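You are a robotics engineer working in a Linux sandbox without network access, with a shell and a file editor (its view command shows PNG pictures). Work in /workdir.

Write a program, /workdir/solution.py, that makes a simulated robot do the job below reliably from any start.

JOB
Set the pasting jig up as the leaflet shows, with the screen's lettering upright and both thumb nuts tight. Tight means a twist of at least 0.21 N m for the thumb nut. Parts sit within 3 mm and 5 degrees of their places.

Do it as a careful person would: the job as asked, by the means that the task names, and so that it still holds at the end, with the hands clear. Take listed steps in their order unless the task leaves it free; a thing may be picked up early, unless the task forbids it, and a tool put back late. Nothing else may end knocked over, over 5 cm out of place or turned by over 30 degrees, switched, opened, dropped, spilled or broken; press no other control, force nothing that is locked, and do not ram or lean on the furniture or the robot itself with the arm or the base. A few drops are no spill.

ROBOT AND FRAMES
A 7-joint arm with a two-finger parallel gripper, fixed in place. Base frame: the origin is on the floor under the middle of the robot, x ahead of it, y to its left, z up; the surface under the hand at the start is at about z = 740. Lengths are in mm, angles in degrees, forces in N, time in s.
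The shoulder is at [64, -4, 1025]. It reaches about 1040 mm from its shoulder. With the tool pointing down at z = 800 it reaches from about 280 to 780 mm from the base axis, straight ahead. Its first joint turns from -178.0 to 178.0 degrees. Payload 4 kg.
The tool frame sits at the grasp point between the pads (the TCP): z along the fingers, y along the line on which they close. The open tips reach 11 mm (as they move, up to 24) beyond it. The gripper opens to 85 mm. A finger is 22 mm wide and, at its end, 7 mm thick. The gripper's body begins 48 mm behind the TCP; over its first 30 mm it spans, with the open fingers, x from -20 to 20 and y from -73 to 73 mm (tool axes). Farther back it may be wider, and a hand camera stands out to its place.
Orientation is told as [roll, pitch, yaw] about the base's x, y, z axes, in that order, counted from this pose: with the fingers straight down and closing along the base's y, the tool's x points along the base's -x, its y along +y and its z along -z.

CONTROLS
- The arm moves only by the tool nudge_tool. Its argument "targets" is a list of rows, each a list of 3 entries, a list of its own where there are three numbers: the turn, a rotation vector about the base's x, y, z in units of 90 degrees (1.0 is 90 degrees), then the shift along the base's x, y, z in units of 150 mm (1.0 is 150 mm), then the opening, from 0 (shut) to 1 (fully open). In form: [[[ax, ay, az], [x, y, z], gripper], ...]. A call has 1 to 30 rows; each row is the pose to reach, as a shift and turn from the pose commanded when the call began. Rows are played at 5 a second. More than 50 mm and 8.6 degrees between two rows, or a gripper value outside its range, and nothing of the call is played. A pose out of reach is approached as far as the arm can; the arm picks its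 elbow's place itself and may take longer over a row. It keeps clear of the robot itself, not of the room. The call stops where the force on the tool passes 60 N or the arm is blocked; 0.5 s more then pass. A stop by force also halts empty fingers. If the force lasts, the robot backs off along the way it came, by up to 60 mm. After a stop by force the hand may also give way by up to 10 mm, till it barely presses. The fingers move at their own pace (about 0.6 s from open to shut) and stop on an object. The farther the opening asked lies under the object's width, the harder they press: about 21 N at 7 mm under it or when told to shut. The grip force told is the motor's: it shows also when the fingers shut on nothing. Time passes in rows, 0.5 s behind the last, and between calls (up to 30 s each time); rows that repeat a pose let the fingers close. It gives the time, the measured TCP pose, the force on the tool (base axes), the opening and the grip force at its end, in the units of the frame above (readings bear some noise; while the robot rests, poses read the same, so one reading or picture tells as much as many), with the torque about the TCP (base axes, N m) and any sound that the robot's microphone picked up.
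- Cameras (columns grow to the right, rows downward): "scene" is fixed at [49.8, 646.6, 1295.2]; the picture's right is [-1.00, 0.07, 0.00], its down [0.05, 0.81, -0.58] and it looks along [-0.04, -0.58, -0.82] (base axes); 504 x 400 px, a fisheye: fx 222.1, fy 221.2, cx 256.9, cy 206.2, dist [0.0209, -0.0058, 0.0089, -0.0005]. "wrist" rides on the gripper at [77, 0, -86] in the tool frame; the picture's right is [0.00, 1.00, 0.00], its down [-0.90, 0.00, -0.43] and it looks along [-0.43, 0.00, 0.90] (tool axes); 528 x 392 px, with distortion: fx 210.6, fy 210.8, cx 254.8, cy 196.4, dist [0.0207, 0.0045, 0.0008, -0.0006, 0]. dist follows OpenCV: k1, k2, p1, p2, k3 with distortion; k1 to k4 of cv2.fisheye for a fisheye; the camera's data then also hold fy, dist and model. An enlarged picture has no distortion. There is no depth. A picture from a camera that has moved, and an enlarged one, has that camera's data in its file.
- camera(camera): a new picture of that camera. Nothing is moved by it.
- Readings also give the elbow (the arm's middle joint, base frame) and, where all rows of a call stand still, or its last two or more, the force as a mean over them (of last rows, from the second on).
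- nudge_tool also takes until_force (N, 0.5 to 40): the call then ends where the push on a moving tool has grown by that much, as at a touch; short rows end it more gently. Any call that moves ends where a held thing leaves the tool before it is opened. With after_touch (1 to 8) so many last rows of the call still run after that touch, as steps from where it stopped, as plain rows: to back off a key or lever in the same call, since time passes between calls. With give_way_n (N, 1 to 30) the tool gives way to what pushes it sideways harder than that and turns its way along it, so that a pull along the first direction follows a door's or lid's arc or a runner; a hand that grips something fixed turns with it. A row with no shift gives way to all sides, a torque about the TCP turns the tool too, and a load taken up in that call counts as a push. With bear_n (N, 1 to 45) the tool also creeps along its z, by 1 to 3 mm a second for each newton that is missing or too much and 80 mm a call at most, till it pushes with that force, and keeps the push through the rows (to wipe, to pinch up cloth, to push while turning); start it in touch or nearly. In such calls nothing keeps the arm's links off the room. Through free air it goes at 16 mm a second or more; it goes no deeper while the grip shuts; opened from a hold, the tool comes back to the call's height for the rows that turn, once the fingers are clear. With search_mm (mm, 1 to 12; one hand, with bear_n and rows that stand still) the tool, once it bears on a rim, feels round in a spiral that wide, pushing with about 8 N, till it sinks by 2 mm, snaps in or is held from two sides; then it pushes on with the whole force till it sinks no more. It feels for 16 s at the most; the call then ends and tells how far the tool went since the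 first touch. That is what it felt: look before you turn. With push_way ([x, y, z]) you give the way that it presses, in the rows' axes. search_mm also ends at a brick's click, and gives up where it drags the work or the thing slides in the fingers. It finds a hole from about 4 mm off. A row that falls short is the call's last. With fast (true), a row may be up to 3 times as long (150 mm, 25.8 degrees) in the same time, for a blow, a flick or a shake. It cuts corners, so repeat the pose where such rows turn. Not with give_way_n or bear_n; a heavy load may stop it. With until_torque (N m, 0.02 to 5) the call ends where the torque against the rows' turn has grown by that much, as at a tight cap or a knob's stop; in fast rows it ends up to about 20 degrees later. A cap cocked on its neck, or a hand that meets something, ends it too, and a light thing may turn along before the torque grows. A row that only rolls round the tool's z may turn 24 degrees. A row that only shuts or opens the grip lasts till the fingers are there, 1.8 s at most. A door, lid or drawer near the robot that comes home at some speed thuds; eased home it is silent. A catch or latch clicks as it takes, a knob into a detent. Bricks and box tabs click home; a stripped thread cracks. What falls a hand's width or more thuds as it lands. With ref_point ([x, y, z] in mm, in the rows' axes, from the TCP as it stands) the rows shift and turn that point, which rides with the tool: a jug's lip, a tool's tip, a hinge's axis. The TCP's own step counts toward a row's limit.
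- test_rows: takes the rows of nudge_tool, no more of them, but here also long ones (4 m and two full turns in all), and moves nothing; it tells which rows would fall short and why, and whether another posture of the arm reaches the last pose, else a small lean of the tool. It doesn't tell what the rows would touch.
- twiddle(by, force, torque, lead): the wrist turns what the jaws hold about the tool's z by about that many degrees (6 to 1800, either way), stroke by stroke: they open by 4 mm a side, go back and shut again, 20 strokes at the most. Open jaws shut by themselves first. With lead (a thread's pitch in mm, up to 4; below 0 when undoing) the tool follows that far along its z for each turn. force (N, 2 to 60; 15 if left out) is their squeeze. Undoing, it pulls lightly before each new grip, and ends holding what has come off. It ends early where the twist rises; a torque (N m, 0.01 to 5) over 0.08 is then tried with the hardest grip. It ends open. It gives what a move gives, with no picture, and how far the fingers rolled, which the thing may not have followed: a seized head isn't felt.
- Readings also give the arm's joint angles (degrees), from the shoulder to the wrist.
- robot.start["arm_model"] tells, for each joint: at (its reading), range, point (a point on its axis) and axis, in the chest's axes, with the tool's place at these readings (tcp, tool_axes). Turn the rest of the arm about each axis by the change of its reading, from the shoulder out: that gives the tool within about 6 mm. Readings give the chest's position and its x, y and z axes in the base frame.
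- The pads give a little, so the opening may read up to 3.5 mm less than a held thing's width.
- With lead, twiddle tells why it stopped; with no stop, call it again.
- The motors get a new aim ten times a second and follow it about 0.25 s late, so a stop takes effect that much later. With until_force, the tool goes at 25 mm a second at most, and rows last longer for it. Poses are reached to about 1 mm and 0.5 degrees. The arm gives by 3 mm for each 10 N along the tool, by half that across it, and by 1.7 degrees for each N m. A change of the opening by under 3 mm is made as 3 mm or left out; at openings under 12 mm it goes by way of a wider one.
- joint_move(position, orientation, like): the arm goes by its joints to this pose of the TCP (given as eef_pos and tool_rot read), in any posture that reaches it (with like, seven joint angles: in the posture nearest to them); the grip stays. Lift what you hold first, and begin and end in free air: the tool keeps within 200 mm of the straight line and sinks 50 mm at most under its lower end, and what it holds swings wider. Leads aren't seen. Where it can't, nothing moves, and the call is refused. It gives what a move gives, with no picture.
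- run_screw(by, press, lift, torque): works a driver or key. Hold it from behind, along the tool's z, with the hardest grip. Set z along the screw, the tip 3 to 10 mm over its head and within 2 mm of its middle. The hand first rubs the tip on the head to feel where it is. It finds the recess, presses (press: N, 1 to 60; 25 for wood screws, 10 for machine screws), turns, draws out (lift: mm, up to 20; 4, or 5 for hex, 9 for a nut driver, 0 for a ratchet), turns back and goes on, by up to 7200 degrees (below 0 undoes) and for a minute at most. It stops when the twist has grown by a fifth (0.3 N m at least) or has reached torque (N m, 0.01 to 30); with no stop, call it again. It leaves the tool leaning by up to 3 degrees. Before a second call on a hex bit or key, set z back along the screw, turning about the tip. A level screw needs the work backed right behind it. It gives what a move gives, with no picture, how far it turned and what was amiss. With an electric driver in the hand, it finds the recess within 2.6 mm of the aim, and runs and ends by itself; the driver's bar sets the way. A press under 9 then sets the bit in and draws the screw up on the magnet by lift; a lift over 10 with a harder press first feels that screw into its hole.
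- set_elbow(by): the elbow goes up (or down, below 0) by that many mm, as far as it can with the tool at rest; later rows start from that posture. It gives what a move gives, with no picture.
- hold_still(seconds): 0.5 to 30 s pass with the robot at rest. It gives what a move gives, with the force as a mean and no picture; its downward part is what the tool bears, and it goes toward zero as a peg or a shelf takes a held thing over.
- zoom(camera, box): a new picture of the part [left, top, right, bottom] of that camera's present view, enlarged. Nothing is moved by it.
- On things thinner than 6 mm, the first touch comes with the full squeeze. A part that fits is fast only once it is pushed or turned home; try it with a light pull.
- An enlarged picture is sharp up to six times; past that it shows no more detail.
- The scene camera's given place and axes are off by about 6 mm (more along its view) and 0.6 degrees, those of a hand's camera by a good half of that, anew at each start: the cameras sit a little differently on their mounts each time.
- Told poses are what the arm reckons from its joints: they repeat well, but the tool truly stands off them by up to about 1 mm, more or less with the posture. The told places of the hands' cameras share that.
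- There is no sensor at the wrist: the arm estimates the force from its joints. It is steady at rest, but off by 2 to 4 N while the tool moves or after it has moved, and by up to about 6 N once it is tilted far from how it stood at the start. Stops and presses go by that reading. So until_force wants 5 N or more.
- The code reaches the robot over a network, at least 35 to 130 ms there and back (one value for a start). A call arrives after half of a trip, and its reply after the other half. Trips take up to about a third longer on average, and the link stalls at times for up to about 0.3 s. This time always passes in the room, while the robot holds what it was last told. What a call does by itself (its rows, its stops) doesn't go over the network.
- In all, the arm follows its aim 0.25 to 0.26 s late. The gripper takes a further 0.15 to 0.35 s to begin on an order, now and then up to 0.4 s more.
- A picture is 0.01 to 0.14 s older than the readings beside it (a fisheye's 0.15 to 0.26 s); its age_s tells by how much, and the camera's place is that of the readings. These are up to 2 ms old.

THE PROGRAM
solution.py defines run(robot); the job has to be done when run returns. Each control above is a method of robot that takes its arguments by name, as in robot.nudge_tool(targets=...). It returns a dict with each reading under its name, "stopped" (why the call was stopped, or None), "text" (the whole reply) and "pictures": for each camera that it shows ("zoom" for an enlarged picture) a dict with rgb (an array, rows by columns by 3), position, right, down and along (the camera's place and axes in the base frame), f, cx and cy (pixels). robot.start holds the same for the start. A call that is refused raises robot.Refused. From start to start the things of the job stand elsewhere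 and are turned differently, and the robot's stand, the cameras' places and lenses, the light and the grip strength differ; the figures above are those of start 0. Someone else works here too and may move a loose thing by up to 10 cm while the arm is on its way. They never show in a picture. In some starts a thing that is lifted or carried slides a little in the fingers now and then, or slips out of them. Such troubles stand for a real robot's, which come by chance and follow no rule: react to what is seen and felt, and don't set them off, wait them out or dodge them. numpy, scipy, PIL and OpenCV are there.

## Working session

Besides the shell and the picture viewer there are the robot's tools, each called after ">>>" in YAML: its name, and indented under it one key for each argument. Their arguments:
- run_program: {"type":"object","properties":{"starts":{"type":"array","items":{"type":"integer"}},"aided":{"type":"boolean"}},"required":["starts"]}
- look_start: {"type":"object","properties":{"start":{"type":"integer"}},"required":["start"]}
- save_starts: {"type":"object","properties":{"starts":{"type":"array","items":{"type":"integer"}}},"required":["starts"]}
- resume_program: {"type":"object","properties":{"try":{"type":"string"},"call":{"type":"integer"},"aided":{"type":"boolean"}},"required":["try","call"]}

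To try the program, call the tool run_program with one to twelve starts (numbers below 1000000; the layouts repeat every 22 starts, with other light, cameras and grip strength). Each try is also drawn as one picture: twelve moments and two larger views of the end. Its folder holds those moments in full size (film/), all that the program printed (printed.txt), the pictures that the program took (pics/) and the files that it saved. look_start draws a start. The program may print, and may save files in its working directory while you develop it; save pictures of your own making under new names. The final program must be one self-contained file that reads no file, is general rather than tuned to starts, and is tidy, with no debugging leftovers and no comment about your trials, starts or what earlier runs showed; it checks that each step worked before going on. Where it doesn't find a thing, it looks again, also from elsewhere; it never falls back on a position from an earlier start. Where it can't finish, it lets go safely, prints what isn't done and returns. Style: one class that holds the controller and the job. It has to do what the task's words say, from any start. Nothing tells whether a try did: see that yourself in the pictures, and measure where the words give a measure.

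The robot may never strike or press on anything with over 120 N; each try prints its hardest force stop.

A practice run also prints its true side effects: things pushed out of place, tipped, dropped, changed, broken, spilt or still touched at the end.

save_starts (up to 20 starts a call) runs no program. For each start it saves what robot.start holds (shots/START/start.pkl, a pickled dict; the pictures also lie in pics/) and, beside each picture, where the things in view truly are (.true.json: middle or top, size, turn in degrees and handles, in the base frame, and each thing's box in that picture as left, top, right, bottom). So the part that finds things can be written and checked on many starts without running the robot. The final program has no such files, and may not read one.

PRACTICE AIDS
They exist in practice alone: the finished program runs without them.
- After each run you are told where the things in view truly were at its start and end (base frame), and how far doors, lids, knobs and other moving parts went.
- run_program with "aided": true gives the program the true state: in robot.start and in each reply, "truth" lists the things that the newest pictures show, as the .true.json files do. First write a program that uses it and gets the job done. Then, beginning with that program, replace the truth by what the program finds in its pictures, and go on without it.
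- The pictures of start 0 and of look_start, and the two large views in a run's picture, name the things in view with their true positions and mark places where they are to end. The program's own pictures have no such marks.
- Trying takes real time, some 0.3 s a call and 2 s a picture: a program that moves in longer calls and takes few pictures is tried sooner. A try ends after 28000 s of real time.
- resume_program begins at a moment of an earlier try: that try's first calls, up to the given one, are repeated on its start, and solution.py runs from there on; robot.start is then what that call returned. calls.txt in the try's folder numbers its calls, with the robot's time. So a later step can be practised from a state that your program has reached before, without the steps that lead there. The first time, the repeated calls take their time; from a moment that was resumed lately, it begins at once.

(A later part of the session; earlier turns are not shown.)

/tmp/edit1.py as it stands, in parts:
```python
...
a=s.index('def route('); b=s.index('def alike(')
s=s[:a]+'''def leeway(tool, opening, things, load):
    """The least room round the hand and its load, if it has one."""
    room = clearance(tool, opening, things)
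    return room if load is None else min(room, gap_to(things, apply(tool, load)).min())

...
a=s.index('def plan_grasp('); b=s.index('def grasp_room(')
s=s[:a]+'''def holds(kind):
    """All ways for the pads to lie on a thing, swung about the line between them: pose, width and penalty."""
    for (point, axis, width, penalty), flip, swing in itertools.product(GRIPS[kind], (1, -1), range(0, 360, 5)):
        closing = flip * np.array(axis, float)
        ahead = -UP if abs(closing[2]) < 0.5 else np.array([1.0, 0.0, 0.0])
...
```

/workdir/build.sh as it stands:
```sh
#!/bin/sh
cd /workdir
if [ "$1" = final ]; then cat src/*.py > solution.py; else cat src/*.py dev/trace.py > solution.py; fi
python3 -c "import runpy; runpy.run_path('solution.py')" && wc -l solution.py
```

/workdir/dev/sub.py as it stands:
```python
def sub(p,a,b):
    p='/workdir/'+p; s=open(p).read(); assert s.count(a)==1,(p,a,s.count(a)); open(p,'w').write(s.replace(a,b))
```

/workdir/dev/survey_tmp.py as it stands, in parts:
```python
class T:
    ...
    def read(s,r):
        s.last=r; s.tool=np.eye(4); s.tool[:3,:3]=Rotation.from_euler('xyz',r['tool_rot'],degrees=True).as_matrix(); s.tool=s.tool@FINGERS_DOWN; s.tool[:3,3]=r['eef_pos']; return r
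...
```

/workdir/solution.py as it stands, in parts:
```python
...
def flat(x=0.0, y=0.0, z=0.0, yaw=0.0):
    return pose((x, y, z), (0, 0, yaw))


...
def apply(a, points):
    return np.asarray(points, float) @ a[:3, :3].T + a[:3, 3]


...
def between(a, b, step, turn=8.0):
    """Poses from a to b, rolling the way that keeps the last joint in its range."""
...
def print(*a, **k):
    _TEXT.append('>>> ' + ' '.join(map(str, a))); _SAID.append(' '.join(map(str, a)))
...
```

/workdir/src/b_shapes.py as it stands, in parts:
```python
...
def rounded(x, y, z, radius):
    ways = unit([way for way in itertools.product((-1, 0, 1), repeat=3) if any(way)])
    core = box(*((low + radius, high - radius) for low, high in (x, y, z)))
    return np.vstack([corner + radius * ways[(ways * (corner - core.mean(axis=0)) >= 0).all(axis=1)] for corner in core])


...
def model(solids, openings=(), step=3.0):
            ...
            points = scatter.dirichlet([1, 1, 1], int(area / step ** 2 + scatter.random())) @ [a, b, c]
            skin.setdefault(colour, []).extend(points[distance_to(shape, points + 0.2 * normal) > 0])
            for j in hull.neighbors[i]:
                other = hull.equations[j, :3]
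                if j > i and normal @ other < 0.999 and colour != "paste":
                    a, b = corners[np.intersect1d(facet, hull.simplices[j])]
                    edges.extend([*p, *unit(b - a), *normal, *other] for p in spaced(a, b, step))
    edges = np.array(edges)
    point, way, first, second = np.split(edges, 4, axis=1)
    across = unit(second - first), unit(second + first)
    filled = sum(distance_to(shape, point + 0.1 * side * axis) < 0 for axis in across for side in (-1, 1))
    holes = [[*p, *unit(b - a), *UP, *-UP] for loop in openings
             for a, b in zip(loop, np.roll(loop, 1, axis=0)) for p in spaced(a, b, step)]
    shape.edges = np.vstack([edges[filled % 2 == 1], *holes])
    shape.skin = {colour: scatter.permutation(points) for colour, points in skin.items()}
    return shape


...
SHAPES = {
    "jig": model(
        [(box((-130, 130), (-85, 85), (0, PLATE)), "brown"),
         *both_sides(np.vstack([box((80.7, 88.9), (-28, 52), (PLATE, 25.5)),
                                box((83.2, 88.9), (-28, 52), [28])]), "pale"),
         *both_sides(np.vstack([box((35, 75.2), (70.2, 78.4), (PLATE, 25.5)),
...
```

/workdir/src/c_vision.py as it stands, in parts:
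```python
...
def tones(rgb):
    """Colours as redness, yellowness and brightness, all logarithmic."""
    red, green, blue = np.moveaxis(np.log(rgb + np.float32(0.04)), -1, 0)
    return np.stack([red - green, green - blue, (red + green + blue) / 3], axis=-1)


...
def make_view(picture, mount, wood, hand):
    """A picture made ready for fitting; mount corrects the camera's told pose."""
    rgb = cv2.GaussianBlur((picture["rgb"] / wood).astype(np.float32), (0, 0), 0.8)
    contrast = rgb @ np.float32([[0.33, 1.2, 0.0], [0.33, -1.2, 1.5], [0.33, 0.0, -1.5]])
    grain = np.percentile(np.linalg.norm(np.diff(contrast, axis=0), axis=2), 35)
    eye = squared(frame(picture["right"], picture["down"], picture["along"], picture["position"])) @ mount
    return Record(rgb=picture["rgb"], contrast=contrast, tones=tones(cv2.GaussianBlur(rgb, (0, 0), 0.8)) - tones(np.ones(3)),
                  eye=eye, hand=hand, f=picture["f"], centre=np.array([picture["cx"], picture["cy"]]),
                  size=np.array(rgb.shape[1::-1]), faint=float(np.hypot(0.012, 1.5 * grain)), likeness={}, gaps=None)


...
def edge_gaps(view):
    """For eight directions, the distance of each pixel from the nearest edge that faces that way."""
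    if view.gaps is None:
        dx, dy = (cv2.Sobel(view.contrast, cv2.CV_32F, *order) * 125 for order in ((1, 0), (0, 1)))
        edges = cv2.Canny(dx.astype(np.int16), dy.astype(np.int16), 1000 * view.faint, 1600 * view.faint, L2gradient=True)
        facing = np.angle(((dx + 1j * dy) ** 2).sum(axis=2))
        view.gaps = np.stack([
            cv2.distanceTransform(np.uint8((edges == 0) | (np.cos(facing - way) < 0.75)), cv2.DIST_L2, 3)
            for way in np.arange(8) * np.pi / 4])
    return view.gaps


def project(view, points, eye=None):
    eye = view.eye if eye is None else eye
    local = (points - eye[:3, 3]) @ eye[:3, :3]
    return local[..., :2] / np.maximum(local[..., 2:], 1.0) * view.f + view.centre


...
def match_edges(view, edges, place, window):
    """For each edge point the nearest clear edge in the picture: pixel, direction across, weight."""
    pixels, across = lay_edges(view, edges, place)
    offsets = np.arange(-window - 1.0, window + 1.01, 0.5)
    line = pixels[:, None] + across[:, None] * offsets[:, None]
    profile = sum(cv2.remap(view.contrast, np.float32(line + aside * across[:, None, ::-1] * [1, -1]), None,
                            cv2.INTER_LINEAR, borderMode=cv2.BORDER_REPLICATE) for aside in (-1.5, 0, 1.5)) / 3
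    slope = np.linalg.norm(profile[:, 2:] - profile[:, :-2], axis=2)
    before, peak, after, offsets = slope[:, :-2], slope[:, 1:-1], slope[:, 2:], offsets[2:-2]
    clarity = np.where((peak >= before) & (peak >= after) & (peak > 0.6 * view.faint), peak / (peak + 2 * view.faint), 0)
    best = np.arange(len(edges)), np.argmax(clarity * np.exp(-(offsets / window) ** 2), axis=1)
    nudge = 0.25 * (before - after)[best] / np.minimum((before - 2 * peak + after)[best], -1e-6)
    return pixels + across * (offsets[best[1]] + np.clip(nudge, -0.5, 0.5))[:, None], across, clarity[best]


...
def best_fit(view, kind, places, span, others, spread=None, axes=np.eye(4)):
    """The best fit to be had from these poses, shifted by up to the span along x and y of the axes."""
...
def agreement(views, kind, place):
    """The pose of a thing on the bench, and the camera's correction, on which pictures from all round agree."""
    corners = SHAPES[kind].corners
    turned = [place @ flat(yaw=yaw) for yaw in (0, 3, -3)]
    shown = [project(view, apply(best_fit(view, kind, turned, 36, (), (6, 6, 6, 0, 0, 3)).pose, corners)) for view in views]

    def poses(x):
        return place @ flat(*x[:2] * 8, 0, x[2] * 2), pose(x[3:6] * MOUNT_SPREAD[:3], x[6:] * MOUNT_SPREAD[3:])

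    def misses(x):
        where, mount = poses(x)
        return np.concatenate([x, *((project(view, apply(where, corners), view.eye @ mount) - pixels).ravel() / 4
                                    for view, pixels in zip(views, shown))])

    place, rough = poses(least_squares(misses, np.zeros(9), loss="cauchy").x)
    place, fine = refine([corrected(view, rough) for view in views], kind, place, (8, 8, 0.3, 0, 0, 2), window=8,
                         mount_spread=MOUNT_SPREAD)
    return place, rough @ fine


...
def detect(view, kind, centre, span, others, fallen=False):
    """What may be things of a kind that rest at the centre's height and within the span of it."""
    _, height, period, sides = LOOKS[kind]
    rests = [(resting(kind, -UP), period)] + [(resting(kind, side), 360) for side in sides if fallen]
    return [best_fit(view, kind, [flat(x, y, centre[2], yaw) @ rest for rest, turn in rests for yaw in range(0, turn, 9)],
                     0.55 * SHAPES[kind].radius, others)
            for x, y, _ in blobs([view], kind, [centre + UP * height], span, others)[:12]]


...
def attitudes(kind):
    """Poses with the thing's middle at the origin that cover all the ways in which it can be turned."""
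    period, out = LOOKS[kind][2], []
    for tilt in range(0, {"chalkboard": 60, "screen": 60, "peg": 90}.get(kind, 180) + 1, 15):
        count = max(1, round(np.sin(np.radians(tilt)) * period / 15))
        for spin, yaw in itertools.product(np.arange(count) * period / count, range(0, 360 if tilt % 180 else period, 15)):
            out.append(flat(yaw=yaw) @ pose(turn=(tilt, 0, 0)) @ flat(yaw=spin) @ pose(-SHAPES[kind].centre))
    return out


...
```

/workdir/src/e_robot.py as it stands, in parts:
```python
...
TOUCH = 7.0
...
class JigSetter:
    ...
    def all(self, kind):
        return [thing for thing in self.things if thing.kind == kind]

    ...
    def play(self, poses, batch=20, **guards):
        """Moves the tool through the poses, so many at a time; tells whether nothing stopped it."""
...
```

```bash
cd /workdir && sed -n 1,330p src/e_robot.py
```

```text
# ---------------------------------------------------------------------------- the job

# The leaflet's steps: the part, its pose on the jig, and the heights over that pose at which it
# has to pass a rim or find a hole.
SEATS = [
    Record(name="chalkboard", kind="chalkboard", pose=flat(0, NEST_Y, PLATE), entries=[8]),
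    Record(name="right stop peg", kind="peg", pose=flat(HOLE[0], HOLE[1], 6), entries=[34, 14]),
    Record(name="left stop peg", kind="peg", pose=flat(-HOLE[0], HOLE[1], 6), entries=[34, 14]),
    Record(name="screen", kind="screen", pose=flat(0, NEST_Y, PLATE + 4), entries=[16]),
    Record(name="right toe clamp", kind="clamp", pose=flat(STUD[0], STUD[1], PLATE, 180), entries=[54]),
    Record(name="left toe clamp", kind="clamp", pose=flat(-STUD[0], STUD[1], PLATE), entries=[54]),
    Record(name="right thumb nut", kind="nut", pose=flat(STUD[0], STUD[1], 62), entries=[12]),
    Record(name="left thumb nut", kind="nut", pose=flat(-STUD[0], STUD[1], 62), entries=[12]),
    Record(name="squeegee", kind="squeegee", pose=flat(0, SLOT_Y, 7), entries=[13]),
]
NEEDED = {"screen": 1, "chalkboard": 1, "squeegee": 1, "clamp": 2, "nut": 2, "peg": 2}
THREAD_LENGTH, THREAD_PITCH, TWIST = 6.0, 1.0, 0.3
NUT_OPENING = 44.0
AT_SLOT_SIDE = pose((0, 1.2, 0), (-1.5, 0, 0))
TOUCH = 7.0
TOLERANCE = 3.0
MOST_ATTEMPTS = 12


class JigSetter:
    """Drives the robot through the leaflet's steps. A step that fails raises RuntimeError."""

    def __init__(self, robot):
        self.robot = robot
        self.things, self.spots, self.tried, self.mirages = [], [], [], []
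        self.jig = self.home = self.held = self.wood = self.last_seen = None
        self.opening, self.mount = FULL_OPENING, np.eye(4)
        self.note(robot.start)
        self.lens = make_view(robot.start["pictures"]["wrist"], self.mount, 1.0, None)
        self.lens_on_tool = inverse(self.tool) @ self.lens.eye

    # ------------------------------------------------------------------------ what is where

    def others(self, thing):
        return [other for other in self.things if other is not thing]

    def all(self, kind):
        return [thing for thing in self.things if thing.kind == kind]

    def add(self, kind, place):
        self.things.append(Record(kind=kind, pose=place, seat=None, checked=False, tight=False))
        return self.things[-1]

    def forget(self, thing):
        self.things, self.last_seen = self.others(thing), middle(thing)

    def missing(self):
        return [kind for kind, count in NEEDED.items() if len(self.all(kind)) < count]

    def part_in(self, seat):
        return next((thing for thing in self.things if thing.seat is seat), None)

    def done(self, seat):
        part = self.part_in(seat)
        return part is not None and part.checked and (seat.kind != "nut" or part.tight)

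    def shift_jig(self, place):
        change = place @ inverse(self.jig.pose)
        for thing in self.things:
            if thing.seat or thing is self.jig:
                thing.pose = squared(change @ thing.pose)

    # ------------------------------------------------------------------------ moving

    def note(self, reply):
        turn = Rotation.from_euler("xyz", reply["tool_rot"], degrees=True).as_rotvec(degrees=True)
        self.tool = pose(reply["eef_pos"], turn) @ FINGERS_DOWN
        self.width, self.elbow, self.joints = reply["gripper_width"], reply["elbow"], reply["joint angles"]
        if self.held:
            self.held.pose = self.tool @ self.held.grip
        return reply

    def rows(self, poses):
        """The poses as rows for the robot, with turns that run on smoothly past a half turn."""
        rows, last = [], np.zeros(3)
        for p in poses:
            turn = turn_between(self.tool, p)
            last = min(turn, turn - 360 * unit(turn), key=lambda way: np.linalg.norm(way - last))
            rows.append([(last / 90).tolist(), ((p - self.tool)[:3, 3] / 150).tolist(), self.opening / FULL_OPENING])
        return rows

    def play(self, poses, batch=20, **guards):
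        """Moves the tool through the poses, so many at a time; tells whether nothing stopped it."""
        for first in range(0, len(poses), batch):
            if first and not guards:
                self.raise_elbow()
            reply = self.note(self.robot.nudge_tool(targets=self.rows(poses[first:first + batch]), **guards))
            if self.held and self.width < max(self.held.width - 6, 3):
                lost, self.held = self.held, None
                self.forget(lost)
                raise RuntimeError(f"the {lost.kind} slipped out of the fingers")
            if reply["stopped"] or (first + batch < len(poses) and self.off(poses[first + batch - 1]) > 8):
                return False
        return True

    def off(self, goal):
        return apart(self.tool, goal)

    def glide(self, goal, step, **guards):
        return self.play(between(self.tool, goal, step, min(step / 2, 8.0)), **guards)

    def settle(self, goal, within=0.5):
        for _ in range(3):
            if self.off(goal) > within:
                self.play([*between(self.tool, goal, 5.0, 3.0), goal])

    def set_jaws(self, opening):
        self.opening = opening
        self.play([self.tool])

    def load(self):
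        return apply(self.held.grip, surface(self.held.kind)) if self.held else None

    def rise(self):
        above = lifted(self.tool, self.width)
        if self.off(above) > 3:
            self.glide(above, 12.0)

    def raise_elbow(self):
        sag = elbow_of(wrist_of(self.tool))[2] - self.elbow[2]
        if sag > 30:
            self.note(self.robot.set_elbow(by=float(sag)))

    def flipped(self):
        """Whether the wrist has turned over, as it may at a strong slant; it then has another range of roll."""
        return abs(self.joints[4]) > 90 or self.joints[5] < 0

    def unwind(self):
        """Goes to free air and there brings the joints back to their usual posture, a part of the way at a time."""
        start, ahead = self.robot.start, heading(self.tool[:3, 3] - SHOULDER)
        chest = frame(*start["chest axes"], start["chest position"])
        self.glide(shifted(self.tool, apply(flat(*SHOULDER, ahead), (340, 0, 260)) - wrist_of(self.tool)), 25.0)
        for joints in np.linspace(self.joints, (ahead, 10, 0, 110, 0, 60, 0), 5)[1:]:
            tool = squared(chest @ tool_at(start["arm_model"], joints))
            turn = Rotation.from_matrix((tool @ FINGERS_DOWN)[:3, :3]).as_euler("xyz", degrees=True)
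            with contextlib.suppress(self.robot.Refused):
                self.note(self.robot.joint_move(position=tool[:3, 3].tolist(), orientation=turn.tolist(),
                                                like=joints.tolist()))

    def cross_to(self, goal, opening=FULL_OPENING):
        """Goes over the top of all things, empty jaws taking the opening; tells whether it got above the goal."""
        for stuck in (False, False, True):
            if not self.held:
                self.rise()
                self.opening = opening
            if stuck or (self.flipped() and not self.held):
                self.unwind()
            self.raise_elbow()
            poses = route(self.tool, goal, self.width if self.held else opening, self.others(self.held), self.load())
            slanted = max(angle_between(end[:3, 2], -UP) for end in (self.tool, goal)) > 40
            self.play(poses, 4 if slanted else 20)
            if self.off(poses[-1]) < 4:
                return True
        return False

    def hover(self, goal, opening=FULL_OPENING):
        if not self.cross_to(goal, opening):
            raise RuntimeError("the arm did not get to where it was sent")

    def travel(self, goal, opening=FULL_OPENING):
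        """Goes above a pose and feels its way down to it."""
        self.hover(goal, opening)
        if self.off(goal) > 4 and (not self.glide(goal, 5.0, until_force=2 * TOUCH) or self.off(goal) > 5):
            raise RuntimeError("something is in the hand's way")

    # ------------------------------------------------------------------------ looking

    def snap(self, point, half):
        """An enlarged picture that shows at least this far round the point."""
        lens = self.lens
        lens.eye = self.tool @ self.lens_on_tool
        extent = lens.size * np.clip(half / pixel_size(lens, point) / lens.size[1], 1 / 12, 1 / 2)
        centre = np.clip(project(lens, point), extent, lens.size - extent)
        reply = self.robot.zoom(camera="wrist", box=np.r_[centre - extent, centre + extent].tolist())
        picture = reply["pictures"]["zoom"]
        wood = wood_colour(picture["rgb"][::4, ::4]) if self.wood is None else self.wood
        return make_view(picture, self.mount, wood, (fingers(round(self.width)), self.tool))

    def face(self, point, distance, roll=0.0):
        """Takes the camera to this distance from the point; tells whether it got there."""
        for tool in viewpoints(point, distance, roll):
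            if clearance(tool, FULL_OPENING, self.others(self.held)) > 25:
                return self.cross_to(tool)
        return False

    def look(self, point, distance, half, roll=0.0, aside=0.0):
        """A list with one picture from over the point or beside it, or with none if the hand can't go there."""
        across = np.cross(UP, unit((point - SHOULDER) * [1, 1, 0]))
        return [self.snap(point, half)] if self.face(point + aside * across, distance, roll) else []

    def find_jig(self):
        ahead = np.clip(heading(self.tool[:3, 3] - SHOULDER), -70, 70)
        for distance, swing in itertools.product((600, 450), (0, -35, 35, -70, 70)):
            point = apply(flat(*SHOULDER[:2], BENCH, ahead + swing), (distance, 0, 0))
            for view in self.look(point, 500, 390):
                for found in detect(view, "jig", point, 480, []):
                    if found.edges > 0.72 and found.share > 0.5:
                        self.wood = wood_colour(pick_round(view, found.pose[:3, 3], 260))
                        self.jig = self.add("jig", levelled(found.pose))
                        return
        raise RuntimeError("the jig is not to be seen")

    def find_leaflet(self):
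        """The leaflet stands behind the jig, in the way of hand and camera."""
        facing = self.jig.pose
        if facing[:3, 1] @ (facing[:3, 3] - SHOULDER) < 0:
            facing = facing @ flat(yaw=180)
        for roll in (0, 50, -50):
            for view in self.look(apply(facing, (0, 230, 60)), 520, 400, roll):
                found = best_fit(view, "leaflet", [facing @ flat(0, 250, 0, yaw) for yaw in range(-28, 29, 7)],
                                 220, self.things)
                if found.edges > 0.55:
                    self.add("leaflet", found.pose)
                    return
        raise RuntimeError("the leaflet is not to be seen")

    def calibrate(self):
        """Learns how the camera sits on the hand from pictures of the jig that have to agree."""
        stands = ((300, 0, 170), (300, 0, -170), (300, 90, 0), (205, 90, 0), (205, -90, 0), (300, -90, 0))
        views = [view for distance, roll, aside in stands
                 for view in self.look(apply(self.jig.pose, UP * PLATE), distance, 180, roll, aside)]
        place, mount = agreement(views, "jig", self.jig.pose)
        if sum(judge(corrected(view, mount), "jig", place).edges > 0.7 for view in views) < max(3, len(views) - 1):
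            raise RuntimeError("the pictures of the jig do not agree")
        self.jig.pose, self.mount = place, self.mount @ mount

    def is_new(self, found):
        """Whether a find is neither a known part nor something that a closer look has twice ruled out."""
        def near(points):
            return sum(np.linalg.norm(middle(found) - point) < 12 for point in points)

        return not near(map(middle, self.all(found.kind))) and near(self.mirages) < 2

    def take_stock(self, views, centre, span, fallen=False, leaning=False):
        """Adds the missing parts that the pictures show round the centre."""
        for kind in self.missing():
            if kind == "squeegee":
                rest = [thing for thing in self.things if thing.kind != "holder"]
                for found in identify(views, "squeegee in its holder", centre, span, rest)[:1]:
                    self.things = rest
                    self.add("holder", found.pose)
                    self.add("squeegee", shifted(found.pose, UP * HOLDER_FLOOR))
            wanted = NEEDED[kind] - len(self.all(kind))
            finds = identify(views, kind, centre, span, self.things, fallen) if wanted else []
            if leaning and sum(found.edges > 0.9 for found in finds) < wanted:
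                finds += identify(views, kind, apply(self.jig.pose, UP * (PLATE + 3)), 150, self.things, True)
                empty = [self.jig.pose @ seat.pose for seat in SEATS if seat.kind == kind and not self.part_in(seat)]
                finds += identify_leaning(views, kind, centre, span, self.things, empty)
            for found in convincing(filter(self.is_new, finds))[:wanted]:
                self.add(kind, found.pose)

    def search_near(self, point):
        """Looks from three sides for missing parts near a point, however they have come to lie."""
        point = np.array([*point[:2], BENCH])
        views = [view for aside in (130, 0, -130) for view in self.look(point, 270, 170, aside / 4, aside)]
        if views:
            self.take_stock(views, point, 190, fallen=True, leaning=True)

    def search(self):
        """Finds the missing parts: where one was last seen, then round the jig from high up and from close by."""
        fallen, jig = self.last_seen is not None, self.jig.pose[:3, 3]
        if fallen:
            self.search_near(self.last_seen)
        wide = [(-170, -270), (-170, 0), (-170, 270), (150, 270), (150, 0), (150, -270)]
        close = [(x, y * side) for x, side in ((-220, 1), (-20, -1), (180, 1)) for y in (-340, -115, 115, 340)]
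        for stands, distance, half, roll in ((wide, 430, 280, 0), (close, 290, 200, 35)):
            if self.missing():
                points = apply(flat(*jig, heading(jig - SHOULDER)), np.pad(stands, ((0, 0), (0, 1))))
                self.take_stock([view for point in points for view in self.look(point, distance, half, roll)],
                                jig, 520, fallen)
        if self.missing():
            self.search_near(jig)

    def locate_jig(self, views, spans=(0, 25)):
        """Follows the jig, and all that sits on it, in pictures of which the first is the widest."""
        before = self.jig.pose
        for span in spans:
            start = levelled(before)
            if span:
                turns = sorted(range(-span // 3, span // 3 + 1, 4), key=abs)
                start = best_fit(views[0], "jig", [start @ flat(yaw=yaw) for yaw in turns], span, []).pose
            self.shift_jig(start)
            others = self.others(self.jig)
            self.shift_jig(refine(views, "jig", start, (3, 3, 0.7, 0.15, 0.15, 1.5), others, 7.0)[0])
            if judge(views[0], "jig", self.jig.pose, others).edges > 0.7:
                return True
        self.shift_jig(before)
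        return False

    def follow_jig(self, views):
        """Tells whether the pictures show the jig near its known place; if not, finds it from higher up."""
        if self.locate_jig(views):
            return True
        for roll in (0, 60, -60):
            views = self.look(middle(self.jig), 400, 280, roll)
            if views and self.locate_jig(views, (0, 130)):
                self.home = self.jig.pose
                return False
        raise RuntimeError("the jig is not to be seen")

    def locate_part(self, thing, view):
        """Follows a loose part in a close picture; tells whether it is still there."""
        kind, others = thing.kind, self.others(thing)
        on_bench = apply(thing.pose, SHAPES[kind].corners)[:, 2].min() < BENCH + 2
        spread = (2, 2, 0.3 if on_bench else 1, 0.2, 0.2, 4)
        fit = best_fit(view, kind, spins(kind, thing.pose), 7, others, spread)
        if fit.edges < 0.85:
            turned = [flat(*middle(thing), yaw) @ pose(-middle(thing)) @ thing.pose for yaw in range(-24, 25, 6)]
            moved = best_fit(view, kind, turned, 24, others, spread)
            fit = moved if moved.edges > max(fit.edges + 0.05, 0.75) else fit
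        if fit.edges < 0.65 or fit.colour < 0.15:
            return False
        thing.pose = right_way_round(view, fit.pose, others) if kind == "screen" else fit.pose
        return True

    def locate_held(self):
        """Measures how the part sits in the fingers."""
        held = self.held
        fit = fit_in_hand(self.snap(middle(held), 1.4 * SHAPES[held.kind].radius), held.kind, held.pose, self.tool)
        if fit.edges > 0.65:
            held.pose, held.grip = fit.pose, inverse(self.tool) @ fit.pose

    def inspect(self, thing):
```

```bash
cd /workdir && sed -n 331,650p src/e_robot.py; cat dev/trace.py; cat dev/sub.py
```

```text
        """Looks whether a part sits in its seat, if need be from another side; if not, it counts as lost."""
        seat, kind, others, thing.checked = thing.seat, thing.kind, self.others(thing), False
        spread = (0.7, 0.7, 3 if kind == "nut" else 0.5, 2 if kind == "squeegee" else 0.5, 0.5, 3)
        for roll in (None, 0, 60):
            if roll is not None:
                self.face(middle(thing), 190, roll)
            close = self.snap(middle(thing), SHAPES[kind].radius + 20)
            if self.follow_jig([self.snap(middle(self.jig), 150), close]):
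                fit = best_fit(close, kind, spins(kind, thing.pose), 5, others, spread, self.jig.pose)
                place = right_way_round(close, fit.pose, others) if kind == "screen" else fit.pose
                if fit.edges > 0.72 and fit.colour > 0.12 and self.astray(seat, place) < TOLERANCE:
                    thing.pose, thing.checked = place, True
                    return
        self.forget(thing)
        raise RuntimeError(f"the {seat.name} does not sit in its place")

    def astray(self, seat, place, lowest=0.0):
        """How far a part is from its seat; a nut may be anywhere on its thread, down to the lowest height."""
        goal = self.jig.pose @ seat.pose
        if seat.kind == "nut":
            goal = shifted(goal, UP * np.clip((place - goal)[2, 3], lowest, THREAD_LENGTH))
        return min(misplaced(seat.kind, place, same) for same in alike(seat.kind, goal))

    # ------------------------------------------------------------------------ handling

    def untried(self, plan):
        return all(apart(plan.take, old.take) > 20 or (old.gripped and apart(plan.put, old.put) > 20)
                   for old in self.tried)

    def within_reach(self, plan):
        """Asks the robot whether its arm can follow a plan without meeting its limits or its body."""
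        here, take, put = (lifted(tool, plan.opening) for tool in (self.tool, plan.take, plan.put))
        stops = [self.tool, here, take, plan.take, take, put, plan.put]
        poses = [p for a, b in zip(stops, stops[1:]) for p in between(a, b, 250.0, 45.0)]
        return "would fall short" not in self.robot.test_rows(targets=self.rows(poses))

    def choose(self, seat):
        """A new plan to bring a part to its seat, or else to a spot from which that can be done; and which it is."""
        loose = [thing for thing in self.all(seat.kind) if not thing.seat]
        if not loose:
            raise RuntimeError(f"no {seat.kind} is to be seen")
        goals = alike(seat.kind, self.jig.pose @ seat.pose)
        direct = heapq.merge(*(grasps(thing, goals, self.others(thing)) for thing in loose), key=lambda plan: plan.cost)
        staged = (plan for thing in loose for plan in stagings(thing, goals, self.spots, self.others(thing)))
        doubtful = []
        for plans in (direct, staged):
            for plan in itertools.islice(filter(self.untried, plans), 32):
                if self.within_reach(plan):
                    return plan, plans is direct
                doubtful.append((plan, plans is direct))
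        if doubtful:
            return doubtful[0]
        self.tried = []
        self.forget(loose[0])
        raise RuntimeError(f"the hand cannot take the {seat.kind} where it lies")

    def grasp(self, plan):
        """Goes to a part, looks whether it is as planned for, and shuts the fingers on it."""
        thing, planned, plan.gripped = plan.thing, plan.thing.pose, False
        self.tried.append(plan)
        self.travel(backed(plan.take, STAND_OFF), plan.opening)
        if not self.locate_part(thing, self.snap(middle(thing), SHAPES[thing.kind].radius + 25)):
            self.mirages.append(middle(thing))
            self.forget(thing)
            raise RuntimeError(f"the {thing.kind} is not where it was")
        at = thing.pose @ plan.turned @ plan.tool
        if misplaced(thing.kind, thing.pose, planned) > 6 or angle_between(at[:3, 2], plan.take[:3, 2]) > 8:
            raise RuntimeError(f"the {thing.kind} lies otherwise than planned for")
        self.glide(backed(at, 25), 8.0)
        if self.glide(at, 2.5, until_force=TOUCH + 2):
            self.settle(at, 0.8)
            self.set_jaws(0.0)
            if abs(self.width + 1 - plan.width) < 3.5:
                thing.planned_tool, thing.grip, thing.width = plan.tool, inverse(plan.tool), self.width
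                thing.origin, self.held, plan.gripped = thing.pose @ plan.turned, thing, True
                return
        self.release(plan.opening)
        self.forget(thing)
        raise RuntimeError(f"the fingers did not get round the {thing.kind}")

    def release(self, opening):
        """Lets the arm come to rest, lets the part settle between barely open fingers, opens and backs away."""
        self.play([self.tool] * 2)
        if self.held:
            self.held = None
            self.set_jaws(max(self.width + 3.5, 12.0))
        self.set_jaws(max(opening, self.opening))
        self.glide(backed(self.tool, STAND_OFF), 6.0)

    def carrying(self, place, height):
        """The tool pose that holds the part this high over a place."""
        return shifted(place, UP * height) @ inverse(self.held.grip)

    def height_over(self, place):
        return (self.held.pose - place)[2, 3]

    def lower(self, place, height):
        """Lowers the part gently to a height over its place; tells whether it got there untouched."""
        return self.glide(self.carrying(place, height), 1.5, until_force=TOUCH)

    def press_home(self, place, entry, rest):
        """Lowers the part till it rests this high over its place, feeling round if it bears on the entry."""
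        self.lower(place, rest - 2.5)
        if self.height_over(place) > entry - 3:
            self.play([self.tool] * 3, bear_n=9, search_mm=4, push_way=[0, 0, -1])
        if rest + 2 < self.height_over(place) < entry - 2:
            self.glide(shifted(self.tool, UP * (rest - 2.5 - self.height_over(place))), 1.5, until_force=TOUCH + 4)

    def slot_in(self, slot):
        """Stands the squeegee in a slot, against one side, since its edge is too narrow to stand on."""
        ways = [[self.carrying(place, 0) for place in corner_first(slot, end)] for end in (1, -1)]
        stops = [self.tool, *min(ways, key=lambda way: strain(way[0])), self.carrying(slot @ AT_SLOT_SIDE, 1)]
        if self.play([p for a, b in zip(stops, stops[1:]) for p in [*between(a, b, 2.0, 2.0), b]], until_force=2 * TOUCH):
            self.lower(slot @ AT_SLOT_SIDE, -3)

    def can_carry(self, place):
        tool = self.carrying(place, 0)
        return reachable(tool, REACH + 12, 172) and clearance(tool, self.width, self.others(self.held)) > -1

    def put_down(self, place):
        """Sets the held part down: in this pose if the way it is held allows, else by touch."""
        thing = self.held
        planned = place @ thing.planned_tool
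        self.hover(planned)
        self.locate_held()
        goal = self.carrying(place, 0) if self.can_carry(place) else planned
        self.travel(shifted(goal, UP * 20))
        if thing.kind == "squeegee" and place[2, 2] > 0.99 and self.can_carry(place):
            self.slot_in(place)
        elif self.glide(shifted(goal, UP * -2), 1.5, until_force=TOUCH) and self.off(goal) > 5:
            raise RuntimeError(f"the {thing.kind} cannot be set down there")
        as_planned = misplaced(thing.kind, thing.pose, place) < TOLERANCE
        self.release(self.width + 10)
        if as_planned:
            thing.pose = place
        else:
            self.forget(thing)

    def let_go(self):
        """Sets the held part down on whatever lies beneath it."""
        thing = self.held
        self.glide(shifted(self.tool, UP * (BENCH - apply(self.tool, self.load())[:, 2].min())), 3.0, until_force=TOUCH)
        self.release(self.width + 10)
        self.forget(thing)

    def line_up(self, base, on_base, height):
        """Looks and corrects till the part hangs this high over its place on the base, a part or the jig."""
        for _ in range(5):
            self.locate_held()
            views = [self.snap(middle(self.jig), 150)]
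            if SHAPES[self.held.kind].radius < 50:
                views.append(self.snap(apply(base.pose @ on_base, UP * min(height, 30)), 50))
            if not self.follow_jig(views):
                return False
            if base is not self.jig:
                base.pose = refine(views, base.kind, base.pose, (1.5, 1.5, 0.4, 0.1, 0.1, 1), self.others(base), 4.0)[0]
            if not self.can_carry(base.pose @ on_base):
                raise RuntimeError(f"the {self.held.kind} has to be taken anew")
            goal = self.carrying(base.pose @ on_base, height)
            if self.off(goal) < 1.2:
                break
            drop = (self.tool - goal)[2, 3]
            if drop > 3:
                self.settle(shifted(goal, UP * drop), 1.5)
                self.glide(goal, 3.0, until_force=TOUCH + 2)
            else:
                self.settle(goal)
        return True

    def insert(self, seat, goal):
        """Brings the held part home in its seat, or a nut to the start of its thread."""
        base = self.all("chalkboard")[0] if seat.kind == "screen" else self.jig
        on_base = inverse(self.jig.pose) @ goal
        if seat.kind == "screen":
            on_base = flat(z=4, yaw=0 if base.pose[:3, 0] @ goal[:3, 0] > 0 else 180)
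        rest = THREAD_LENGTH if seat.kind == "nut" else 0.0
        for _ in range(4):
            self.hover(self.carrying(base.pose @ on_base, seat.entries[0] + 15))
            if not all(self.line_up(base, on_base, entry + 4) for entry in seat.entries):
                continue
            place = base.pose @ on_base
            if seat.kind == "squeegee":
                self.slot_in(place)
            else:
                self.press_home(place, seat.entries[-1], rest)
            if self.height_over(place) < rest + (5 if seat.kind == "squeegee" else 2):
                return shifted(place, UP * rest)
            self.glide(shifted(self.tool, UP * (seat.entries[0] + 10 - self.height_over(place))), 4.0)
        raise RuntimeError(f"the {seat.name} does not go in")

    def draw_in(self, stud):
        """Slides the jig, by the clamp on this stud, till the upright hand can reach the stud's nut."""
        clamp = min(self.all("clamp"), key=lambda thing: np.linalg.norm(thing.pose[:3, 3] - apply(self.jig.pose, stud)))
        loose = [thing for thing in self.others(self.jig) if not thing.seat]
        path = plan_pull(self.jig.pose, self.home, stud, loose)
        plan = next(filter(self.untried, grasps(clamp, [clamp.pose], self.others(clamp))), None)
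        if not plan:
            raise RuntimeError("the hand cannot take hold of the jig")
        self.grasp(plan)
        self.held, hold = None, inverse(self.jig.pose) @ self.tool
        slid = self.play([place @ hold for place in path[1:]], until_force=25)
        self.shift_jig(levelled(self.tool @ inverse(hold)))
        seat, clamp.seat = clamp.seat, None
        clamp.pose = self.tool @ clamp.grip
        if self.locate_jig([self.snap(middle(self.jig), 150)]):
            turn = turn_between(clamp.pose, self.jig.pose @ seat.pose)[2]
            self.settle(flat(*clamp.pose[:3, 3], turn) @ pose(-clamp.pose[:3, 3]) @ self.tool)
        clamp.pose, clamp.seat = self.jig.pose @ seat.pose, seat
        self.release(plan.opening)
        self.inspect(clamp)
        if not slid:
            raise RuntimeError("the jig does not slide")

    def tighten(self, nut):
        """Runs a nut down its stud till it stops the wrist with the full twist, twice running."""
        stops = 0
        for _ in range(10):
            seat = self.jig.pose @ nut.seat.pose
            left = np.clip((nut.pose - seat)[2, 3], 0, THREAD_LENGTH + 1)
            if stops > 1 and left < 1.5:
                nut.tight = True
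                return
            grip = twisting_grip(shifted(seat, UP * left), self.others(nut))
            self.travel(backed(grip, 25), NUT_OPENING)
            if self.glide(grip, 2.5, until_force=TOUCH + 2):
                self.settle(grip)
                reply = self.note(self.robot.twiddle(by=900, lead=THREAD_PITCH, force=15, torque=TWIST))
                nut.pose = shifted(seat, UP * max(0.0, left + (self.tool - grip)[2, 3]))
                stops = stops + 1 if "torque" in (reply["stopped"] or "") else 0
            self.release(NUT_OPENING)
            self.inspect(nut)
        raise RuntimeError(f"the {nut.seat.name} does not come tight")

    # ------------------------------------------------------------------------ the steps

    def survey(self):
        """Finds the jig, the leaflet and the parts."""
        self.things = []
        self.find_jig()
        self.find_leaflet()
        self.calibrate()
        self.search()
        self.home = self.jig.pose
        self.spots = [middle(thing)[:2] for thing in self.things if thing.kind in NEEDED]

    def advance(self, seat):
        """Does the next thing that this seat needs."""
        if seat.kind in self.missing():
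            self.search()
        for thing in self.all(seat.kind):
            if not thing.seat and not self.part_in(seat) and self.astray(seat, thing.pose, -8.0) < TOLERANCE:
                thing.seat = seat
        part = self.part_in(seat)
        if part and not part.checked:
            self.face(middle(part), 190)
            return self.inspect(part)
        if seat.kind == "nut" and range_of(apply(self.jig.pose, seat.pose[:3, 3])) > NUT_RANGE + (15 if part else 0):
            return self.draw_in(seat.pose[:3, 3] * [1, 1, 0])
        if part:
            return self.tighten(part)
        plan, direct = self.choose(seat)
        self.grasp(plan)
        self.glide(shifted(self.tool, UP * 20), 4.0)
        if not direct:
            return self.put_down(plan.goal)
        place = self.insert(seat, plan.goal)
        self.release(plan.opening)
        plan.thing.pose, plan.thing.seat = place, seat
        return self.inspect(plan.thing)

    def review(self):
        """Looks once more at the parts that no other one holds down."""
        for thing in list(self.things):
            if thing.seat and thing.kind in ("peg", "nut", "squeegee"):
                self.face(middle(thing), 190)
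                self.inspect(thing)

    def attempt(self, step, *arguments):
        """Runs a step and tells whether it worked; if not, a held part goes back to where it was taken."""
        try:
            step(*arguments)
            return True
        except (RuntimeError, ValueError, self.robot.Refused) as trouble:
            print(trouble)
        if self.held and step == self.put_down:
            self.attempt(self.let_go)
        elif self.held and step != self.let_go:
            self.attempt(self.put_down, self.held.origin)
        return False

    def withdraw(self):
        """Takes the hand away from the work."""
        self.rise()
        if self.jig:
            self.face(middle(self.jig), 300)

    def run(self):
        attempts, reviewed = {seat.name: 0 for seat in SEATS}, False
        working = any(self.attempt(self.survey) for _ in range(3))
        while working and not reviewed and not self.held:
            seat = next((seat for seat in SEATS if not self.done(seat)), None)
            name = seat.name if seat else "review"
            attempts[name] = attempts.get(name, 0) + 1
            working = attempts[name] <= MOST_ATTEMPTS
            if working and seat:
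                self.attempt(self.advance, seat)
            elif working:
                reviewed = self.attempt(self.review)
        self.attempt(self.withdraw)
        for seat in SEATS:
            if not self.done(seat):
                print(f"not done: the {seat.name}")


def run(robot):
    JigSetter(robot).run()


# ============================ development tracing (not part of the final program)
import pickle, sys, time, traceback
np.set_printoptions(precision=2, suppress=True, linewidth=200)
_LOG = []
_T0 = time.time()
def _e(A, B, axes=np.eye(4)):
    R = axes[:3, :3].T
    return np.r_[R @ (A - B)[:3, 3], R @ turn_between(B, A)]
_TEXT = []; _SAID = []
_print = print
def print(*a, **k):
    _TEXT.append('>>> ' + ' '.join(map(str, a))); _SAID.append(' '.join(map(str, a)))
def _p(s, *a):
    _TEXT.append(' '.join(map(str, ('[%3d %4.0f]' % (s.calls, s.t), *a))))
_note = JigSetter.note
_ELBOW = []
def note(s, reply):
    s.calls = getattr(s, 'calls', -1) + 1; t0 = getattr(s, 't', 0); s.t = reply.get('t', 0); s.reply = reply
    _note(s, reply)
    _ELBOW.append((s.calls, s.t - t0, *s.elbow, *elbow_of(wrist_of(s.tool)), *s.tool[:3, 3], *reply.get('joint angles', reply.get('joint_angles', []))))
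    extra = [l for l in reply['text'].split('\n') if not l.startswith(('t:', 'eef_pos', 'tool_rot', 'ft_force', 'wrist_torque', 'gripper_width', 'finger_force', 'joint', 'elbow', 'chest', 'mean force', 'zoom', 'picture', 'camera', 'truth'))]
    if s.calls and (reply.get('stopped') or (extra and 'zoom' not in reply.get('pictures', {}))):
        _p(s, '   ~', ' | '.join(extra).replace("the force on the tool changed by as much as was asked; the commanded pose now lies on the row's line, as far along as the tool got", 'TOUCH')[:260], 'F', reply['ft_force'], 'w', s.width)
    return reply
JigSetter.note = note
def _state(s):
    return dict(calls=s.calls, tool=s.tool.copy(), width=s.width, mount=s.mount.copy(), wood=s.wood,
                things=[(t.kind, t.pose.copy(), t.seat.name if t.seat else None, t is s.held) for t in s.things],
                home=s.home, spots=s.spots, last_seen=s.last_seen)
_snap = JigSetter.snap
def snap(s, point, half):
    v = _snap(s, point, half); s.calls += 1; v.call = s.calls
    f = sys._getframe(1); who = f.f_code.co_name
    if who == 'look':
        f = f.f_back
        while f.f_code.co_name.startswith('<'): f = f.f_back
        who = f.f_code.co_name
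    _LOG.append(('snap', who, _state(s)))
    return v
JigSetter.snap = snap
_judge = judge
_LAST = []
def judge(view, kind, place, others=()):
    r = _judge(view, kind, place, others); _LAST.append(r); return r
def _wrap(name, before=None, after=None):
    f = getattr(JigSetter, name)
    def g(s, *a, **k):
        b = before(s, *a, **k) if before else None
        del _LAST[:]
        try:
            r = f(s, *a, **k)
        except RuntimeError:
            _LOG.append(('fail', name, _state(s))); _p(s, '   failed', name, _q()); raise
        _LOG.append(('after', name, _state(s)))
        if after: after(s, b, r, *a, **k)
        return r
    setattr(JigSetter, name, g)
def _q(): return ' '.join('%.2f/%.2f/%.2f' % (r.edges, r.colour, r.share) for r in _LAST[:1] + sorted(_LAST[1:], key=lambda r: -r.edges)[:1])
def _new(s, b): return [(t.kind, middle(t).round().tolist(), round(angle_between(t.pose[:3, 2], UP))) for t in s.things if not any(t is o for o in b)]
_wrap('find_jig', None, lambda s, b, r: _p(s, 'found jig', _q()))
_wrap('find_leaflet', None, lambda s, b, r: _p(s, 'found leaflet', _q()))
_wrap('calibrate', None, lambda s, b, r: _p(s, 'cal', _e(s.mount, np.eye(4)), s.jig.pose[:3, 3], heading(s.jig.pose[:3, 0]).round(1), s.wood, [round(r.edges, 2) for r in _LAST]))
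_wrap('search', lambda s, *a: list(s.things), lambda s, b, r, *a: _p(s, 'search', _new(s, b), 'missing', s.missing()))
_wrap('search_near', lambda s, *a: list(s.things), lambda s, b, r, p: _p(s, 'near', p.round(), _new(s, b), 'missing', s.missing()))
_wrap('locate_jig', lambda s, *a: s.jig.pose, lambda s, b, r, *a: _p(s, '  jig', r, _e(s.jig.pose, b), _q()))
_wrap('locate_part', lambda s, t, v: t.pose, lambda s, b, r, t, v: _p(s, '  part', t.kind, r, _e(t.pose, b), _q()))
_wrap('locate_held', lambda s: s.held.pose, lambda s, b, r: _p(s, '  held', _e(s.held.pose, b, s.tool), _q()))
_wrap('choose', None, lambda s, b, r, seat: _p(s, 'PLAN', seat.name, 'direct' if r[1] else 'STAGED', 'cost %.0f w %.0f tilt %.0f roll %.0f/%.0f' % (r[0].cost, r[0].width, angle_between((r[0].thing.pose @ r[0].turned @ r[0].tool)[:3, 2], -UP), posture(r[0].thing.pose @ r[0].turned @ r[0].tool)[2], posture(r[0].goal @ r[0].tool)[2]), 'tilt2 %.0f' % angle_between(r[0].put[:3, 2], -UP)))
_wr = JigSetter.within_reach
def within_reach(s, plan):
    robot = s.robot
    class R:
        def test_rows(self, **k):
            r = robot.test_rows(**k); s.calls += 1
            if 'would fall short' in r: _p(s, '   test', len(k['targets']), 'cost %.0f' % plan.cost, r['would fall short'][:130])
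            return r
    s.robot = R()
    try: return _wr(s, plan)
    finally: s.robot = robot
JigSetter.within_reach = within_reach
_wrap('grasp', None, lambda s, b, r, plan: _p(s, ' grasped', s.width, s.reply['finger_force']))
_wrap('lower', lambda s, place, h: _e(s.held.pose, place), lambda s, b, r, place, h: _p(s, '  lower', r, 'from', b, 'to', _e(s.held.pose, place)))
_wrap('insert', None, lambda s, b, r, seat, plan: _p(s, ' inserted', seat.name, _e(s.held.pose, s.jig.pose @ seat.pose)[:3]))
_wrap('inspect', None, lambda s, b, r, t: _p(s, ' SEATED', t.seat.name, _e(t.pose, s.jig.pose @ t.seat.pose, s.jig.pose)[:3], '%.1f' % s.astray(t.seat, t.pose), '%.2f/%.2f' % max((r.edges, r.colour) for r in _LAST if r.kind == t.kind)))
_wrap('unwind', lambda s: s.joints, lambda s, b, r: _p(s, ' UNWOUND', b, s.joints))
_wrap('withdraw', None, lambda s, b, r: s.jig and s.snap(middle(s.jig), 150))
_wrap('put_down', None, lambda s, b, r, *a: _p(s, ' put down'))
_wrap('draw_in', None, lambda s, b, r, *a: _p(s, ' DRAWN', _e(s.jig.pose, s.home)))
def _verdict(truth):
    names = {'small chalkboard': 'chalkboard', 'framed screen': 'screen', 'stop peg': 'peg', 'toe clamp': 'clamp', 'thumb nut': 'nut', 'orange squeegee': 'squeegee'}
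    j = [t for t in truth if t['name'] == 'pasting jig'][0]; J = flat(*j['centre'][:2], BENCH, j['yaw']); worst = []
    for seat in SEATS:
        P = J @ seat.pose; c = apply(P, SHAPES[seat.kind].centre) - UP * (seat.kind == 'squeegee')
        ts = [t for t in truth if names.get(t['name']) == seat.kind]
        if not ts: worst.append((99, 99, seat.name)); continue
        t = min(ts, key=lambda t: np.linalg.norm(t['centre'] - c)); per = LOOKS[seat.kind][2]
        a = 0 if per < 90 else abs((t['yaw'] - heading(P[:3, 0]) + per / 2) % per - per / 2)
        worst.append((round(float(np.linalg.norm(t['centre'] - c)), 1), round(max(float(a), min(t['tilt'], 180 - t['tilt']) if seat.kind == 'peg' else t['tilt'])), seat.name))
    return ('GOOD' if all(w[0] <= 2.5 and w[1] <= 4 for w in worst) else 'BAD'), max(worst), max(worst, key=lambda w: w[1])
_run = run
def run(robot):
    class R:
        def __getattr__(self, name):
            f = getattr(robot, name)
            if name != 'zoom': return f
            def g(**k):
                r = f(**k); _LOG.append(('truth', r.get('truth'), None)); return r
            return g
    try:
        _run(R())
    except Exception:
        print(traceback.format_exc()[-700:])
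    pickle.dump(_LOG, open('log.pkl', 'wb')); pickle.dump(_ELBOW, open('elbow.pkl', 'wb'))
    open('trace.txt', 'w').write('\n'.join(_TEXT) + '\n')
    truth = [e[1] for e in _LOG if e[0] == 'truth']
    _print('; '.join(_SAID)[:600])
    try: _print('real', round(time.time() - _T0), 'cpu', round(time.process_time()), *(_verdict(truth[-1]) if truth and truth[-1] else ()))
    except Exception as e: _print('no verdict', e)
def sub(p,a,b):
    p='/workdir/'+p; s=open(p).read(); assert s.count(a)==1,(p,a,s.count(a)); open(p,'w').write(s.replace(a,b))
```

```bash
cd /workdir && cat > /tmp/ed.py <<'EOF'
exec(open('dev/sub.py').read())
sub('src/b_shapes.py', """    return np.vstack([corner + radius * ways[(ways * (corner - core.mean(axis=0)) >= 0).all(axis=1)] for corner in core])
""", """    centre = core.mean(axis=0)
    return np.vstack([corner + radius * ways[(ways * (corner - centre) >= 0).all(axis=1)] for corner in core])
""")
sub('src/c_vision.py', """    return Record(rgb=picture["rgb"], contrast=contrast, tones=tones(cv2.GaussianBlur(rgb, (0, 0), 0.8)) - tones(np.ones(3)),
                  eye=eye, hand=hand, f=picture["f"], centre=np.array([picture["cx"], picture["cy"]]),
                  size=np.array(rgb.shape[1::-1]), faint=float(np.hypot(0.012, 1.5 * grain)), likeness={}, gaps=None)
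""", """    tone = tones(cv2.GaussianBlur(rgb, (0, 0), 0.8)) - tones(np.ones(3))
    return Record(rgb=picture["rgb"], contrast=contrast, tones=tone, faint=float(np.hypot(0.012, 1.5 * grain)),
                  eye=eye, hand=hand, f=picture["f"], centre=np.array([picture["cx"], picture["cy"]]),
                  size=np.array(rgb.shape[1::-1]), likeness={}, gaps=None)
""")
sub('src/c_vision.py', """        edges = cv2.Canny(dx.astype(np.int16), dy.astype(np.int16), 1000 * view.faint, 1600 * view.faint, L2gradient=True)
""", """        edges = cv2.Canny(np.int16(dx), np.int16(dy), 1000 * view.faint, 1600 * view.faint, L2gradient=True)
""")
sub('src/c_vision.py', """    clarity = np.where((peak >= before) & (peak >= after) & (peak > 0.6 * view.faint), peak / (peak + 2 * view.faint), 0)
""", """    crest = (peak >= before) & (peak >= after) & (peak > 0.6 * view.faint)
    clarity = np.where(crest, peak / (peak + 2 * view.faint), 0)
""")
sub('src/c_vision.py', """    shown = [project(view, apply(best_fit(view, kind, turned, 36, (), (6, 6, 6, 0, 0, 3)).pose, corners)) for view in views]
""", """    shown = [project(view, apply(best_fit(view, kind, turned, 36, (), (6, 6, 6, 0, 0, 3)).pose, corners))
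             for view in views]
""")
sub('src/c_vision.py', """    return [best_fit(view, kind, [flat(x, y, centre[2], yaw) @ rest for rest, turn in rests for yaw in range(0, turn, 9)],
                     0.55 * SHAPES[kind].radius, others)
""", """    turned = [flat(yaw=yaw) @ rest for rest, turn in rests for yaw in range(0, turn, 9)]
    return [best_fit(view, kind, [flat(x, y, centre[2]) @ rest for rest in turned], 0.55 * SHAPES[kind].radius, others)
""")
sub('src/c_vision.py', """        for spin, yaw in itertools.product(np.arange(count) * period / count, range(0, 360 if tilt % 180 else period, 15)):
""", """        yaws = range(0, 360 if tilt % 180 else period, 15)
        for spin, yaw in itertools.product(np.arange(count) * period / count, yaws):
""")
sub('src/e_robot.py', """        if self.play([p for a, b in zip(stops, stops[1:]) for p in [*between(a, b, 2.0, 2.0), b]], until_force=2 * TOUCH):
""", """        poses = [p for a, b in zip(stops, stops[1:]) for p in [*between(a, b, 2.0, 2.0), b]]
        if self.play(poses, until_force=2 * TOUCH):
""")
EOF
python3 /tmp/ed.py && awk 'length>120 {print FILENAME": "FNR": "length}' src/*.py; ./build.sh final; python3 -m pyflakes solution.py 2>&1 | head; python3 - <<'EOF'
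import ast,re
s=open('/workdir/solution.py').read(); t=ast.parse(s)
names=[]
for n in t.body:
    if isinstance(n,ast.FunctionDef): names.append(n.name)
    elif isinstance(n,ast.Assign):
        for x in ast.walk(n.targets[0]):
            if isinstance(x,ast.Name): names.append(x.id)
    elif isinstance(n,(ast.Import,ast.ImportFrom)): names+= [(a.asname or a.name) for a in n.names]
    elif isinstance(n,ast.ClassDef): names+=[m.name for m in n.body if isinstance(m,ast.FunctionDef)]
for n in names:
    if len(re.findall(r'\b'+n+r'\b',s))<2: print('unused',n)
# unused locals / args
for f in ast.walk(t):
    if isinstance(f,ast.FunctionDef):
        st={x.id for x in ast.walk(f) if isinstance(x,ast.Name) and isinstance(x.ctx,ast.Store)}|{a.arg for a in f.args.args}
        ld={x.id for x in ast.walk(f) if isinstance(x,ast.Name) and isinstance(x.ctx,ast.Load)}
        u=st-ld-{'_','self'}
        if u: print(f.name,u)
print(len([n for n in ast.walk(t) if isinstance(n,ast.ClassDef)]))
EOF
```

```text
1666 solution.py
python3.13: No module named pyflakes
unused __init__
model {'way'}
1
```

```bash
cd /workdir && cat > /tmp/ed.py <<'EOF'
exec(open('dev/sub.py').read())
sub('src/b_shapes.py', "    point, way, first, second = np.split(edges, 4, axis=1)\n", "    point, _, first, second = np.split(edges, 4, axis=1)\n")
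EOF
python3 /tmp/ed.py; awk 'length>120 {print FILENAME": "FNR": "length}' src/*.py; ./build.sh final; grep -n "trace\|pickle\|open(" solution.py; tail -5 solution.py; ls
```

```text
1666 solution.py
                print(f"not done: the {seat.name}")


def run(robot):
    JigSetter(robot).run()
build.sh
dev
pics
runs
shots
solution.py
src
start0
view
```

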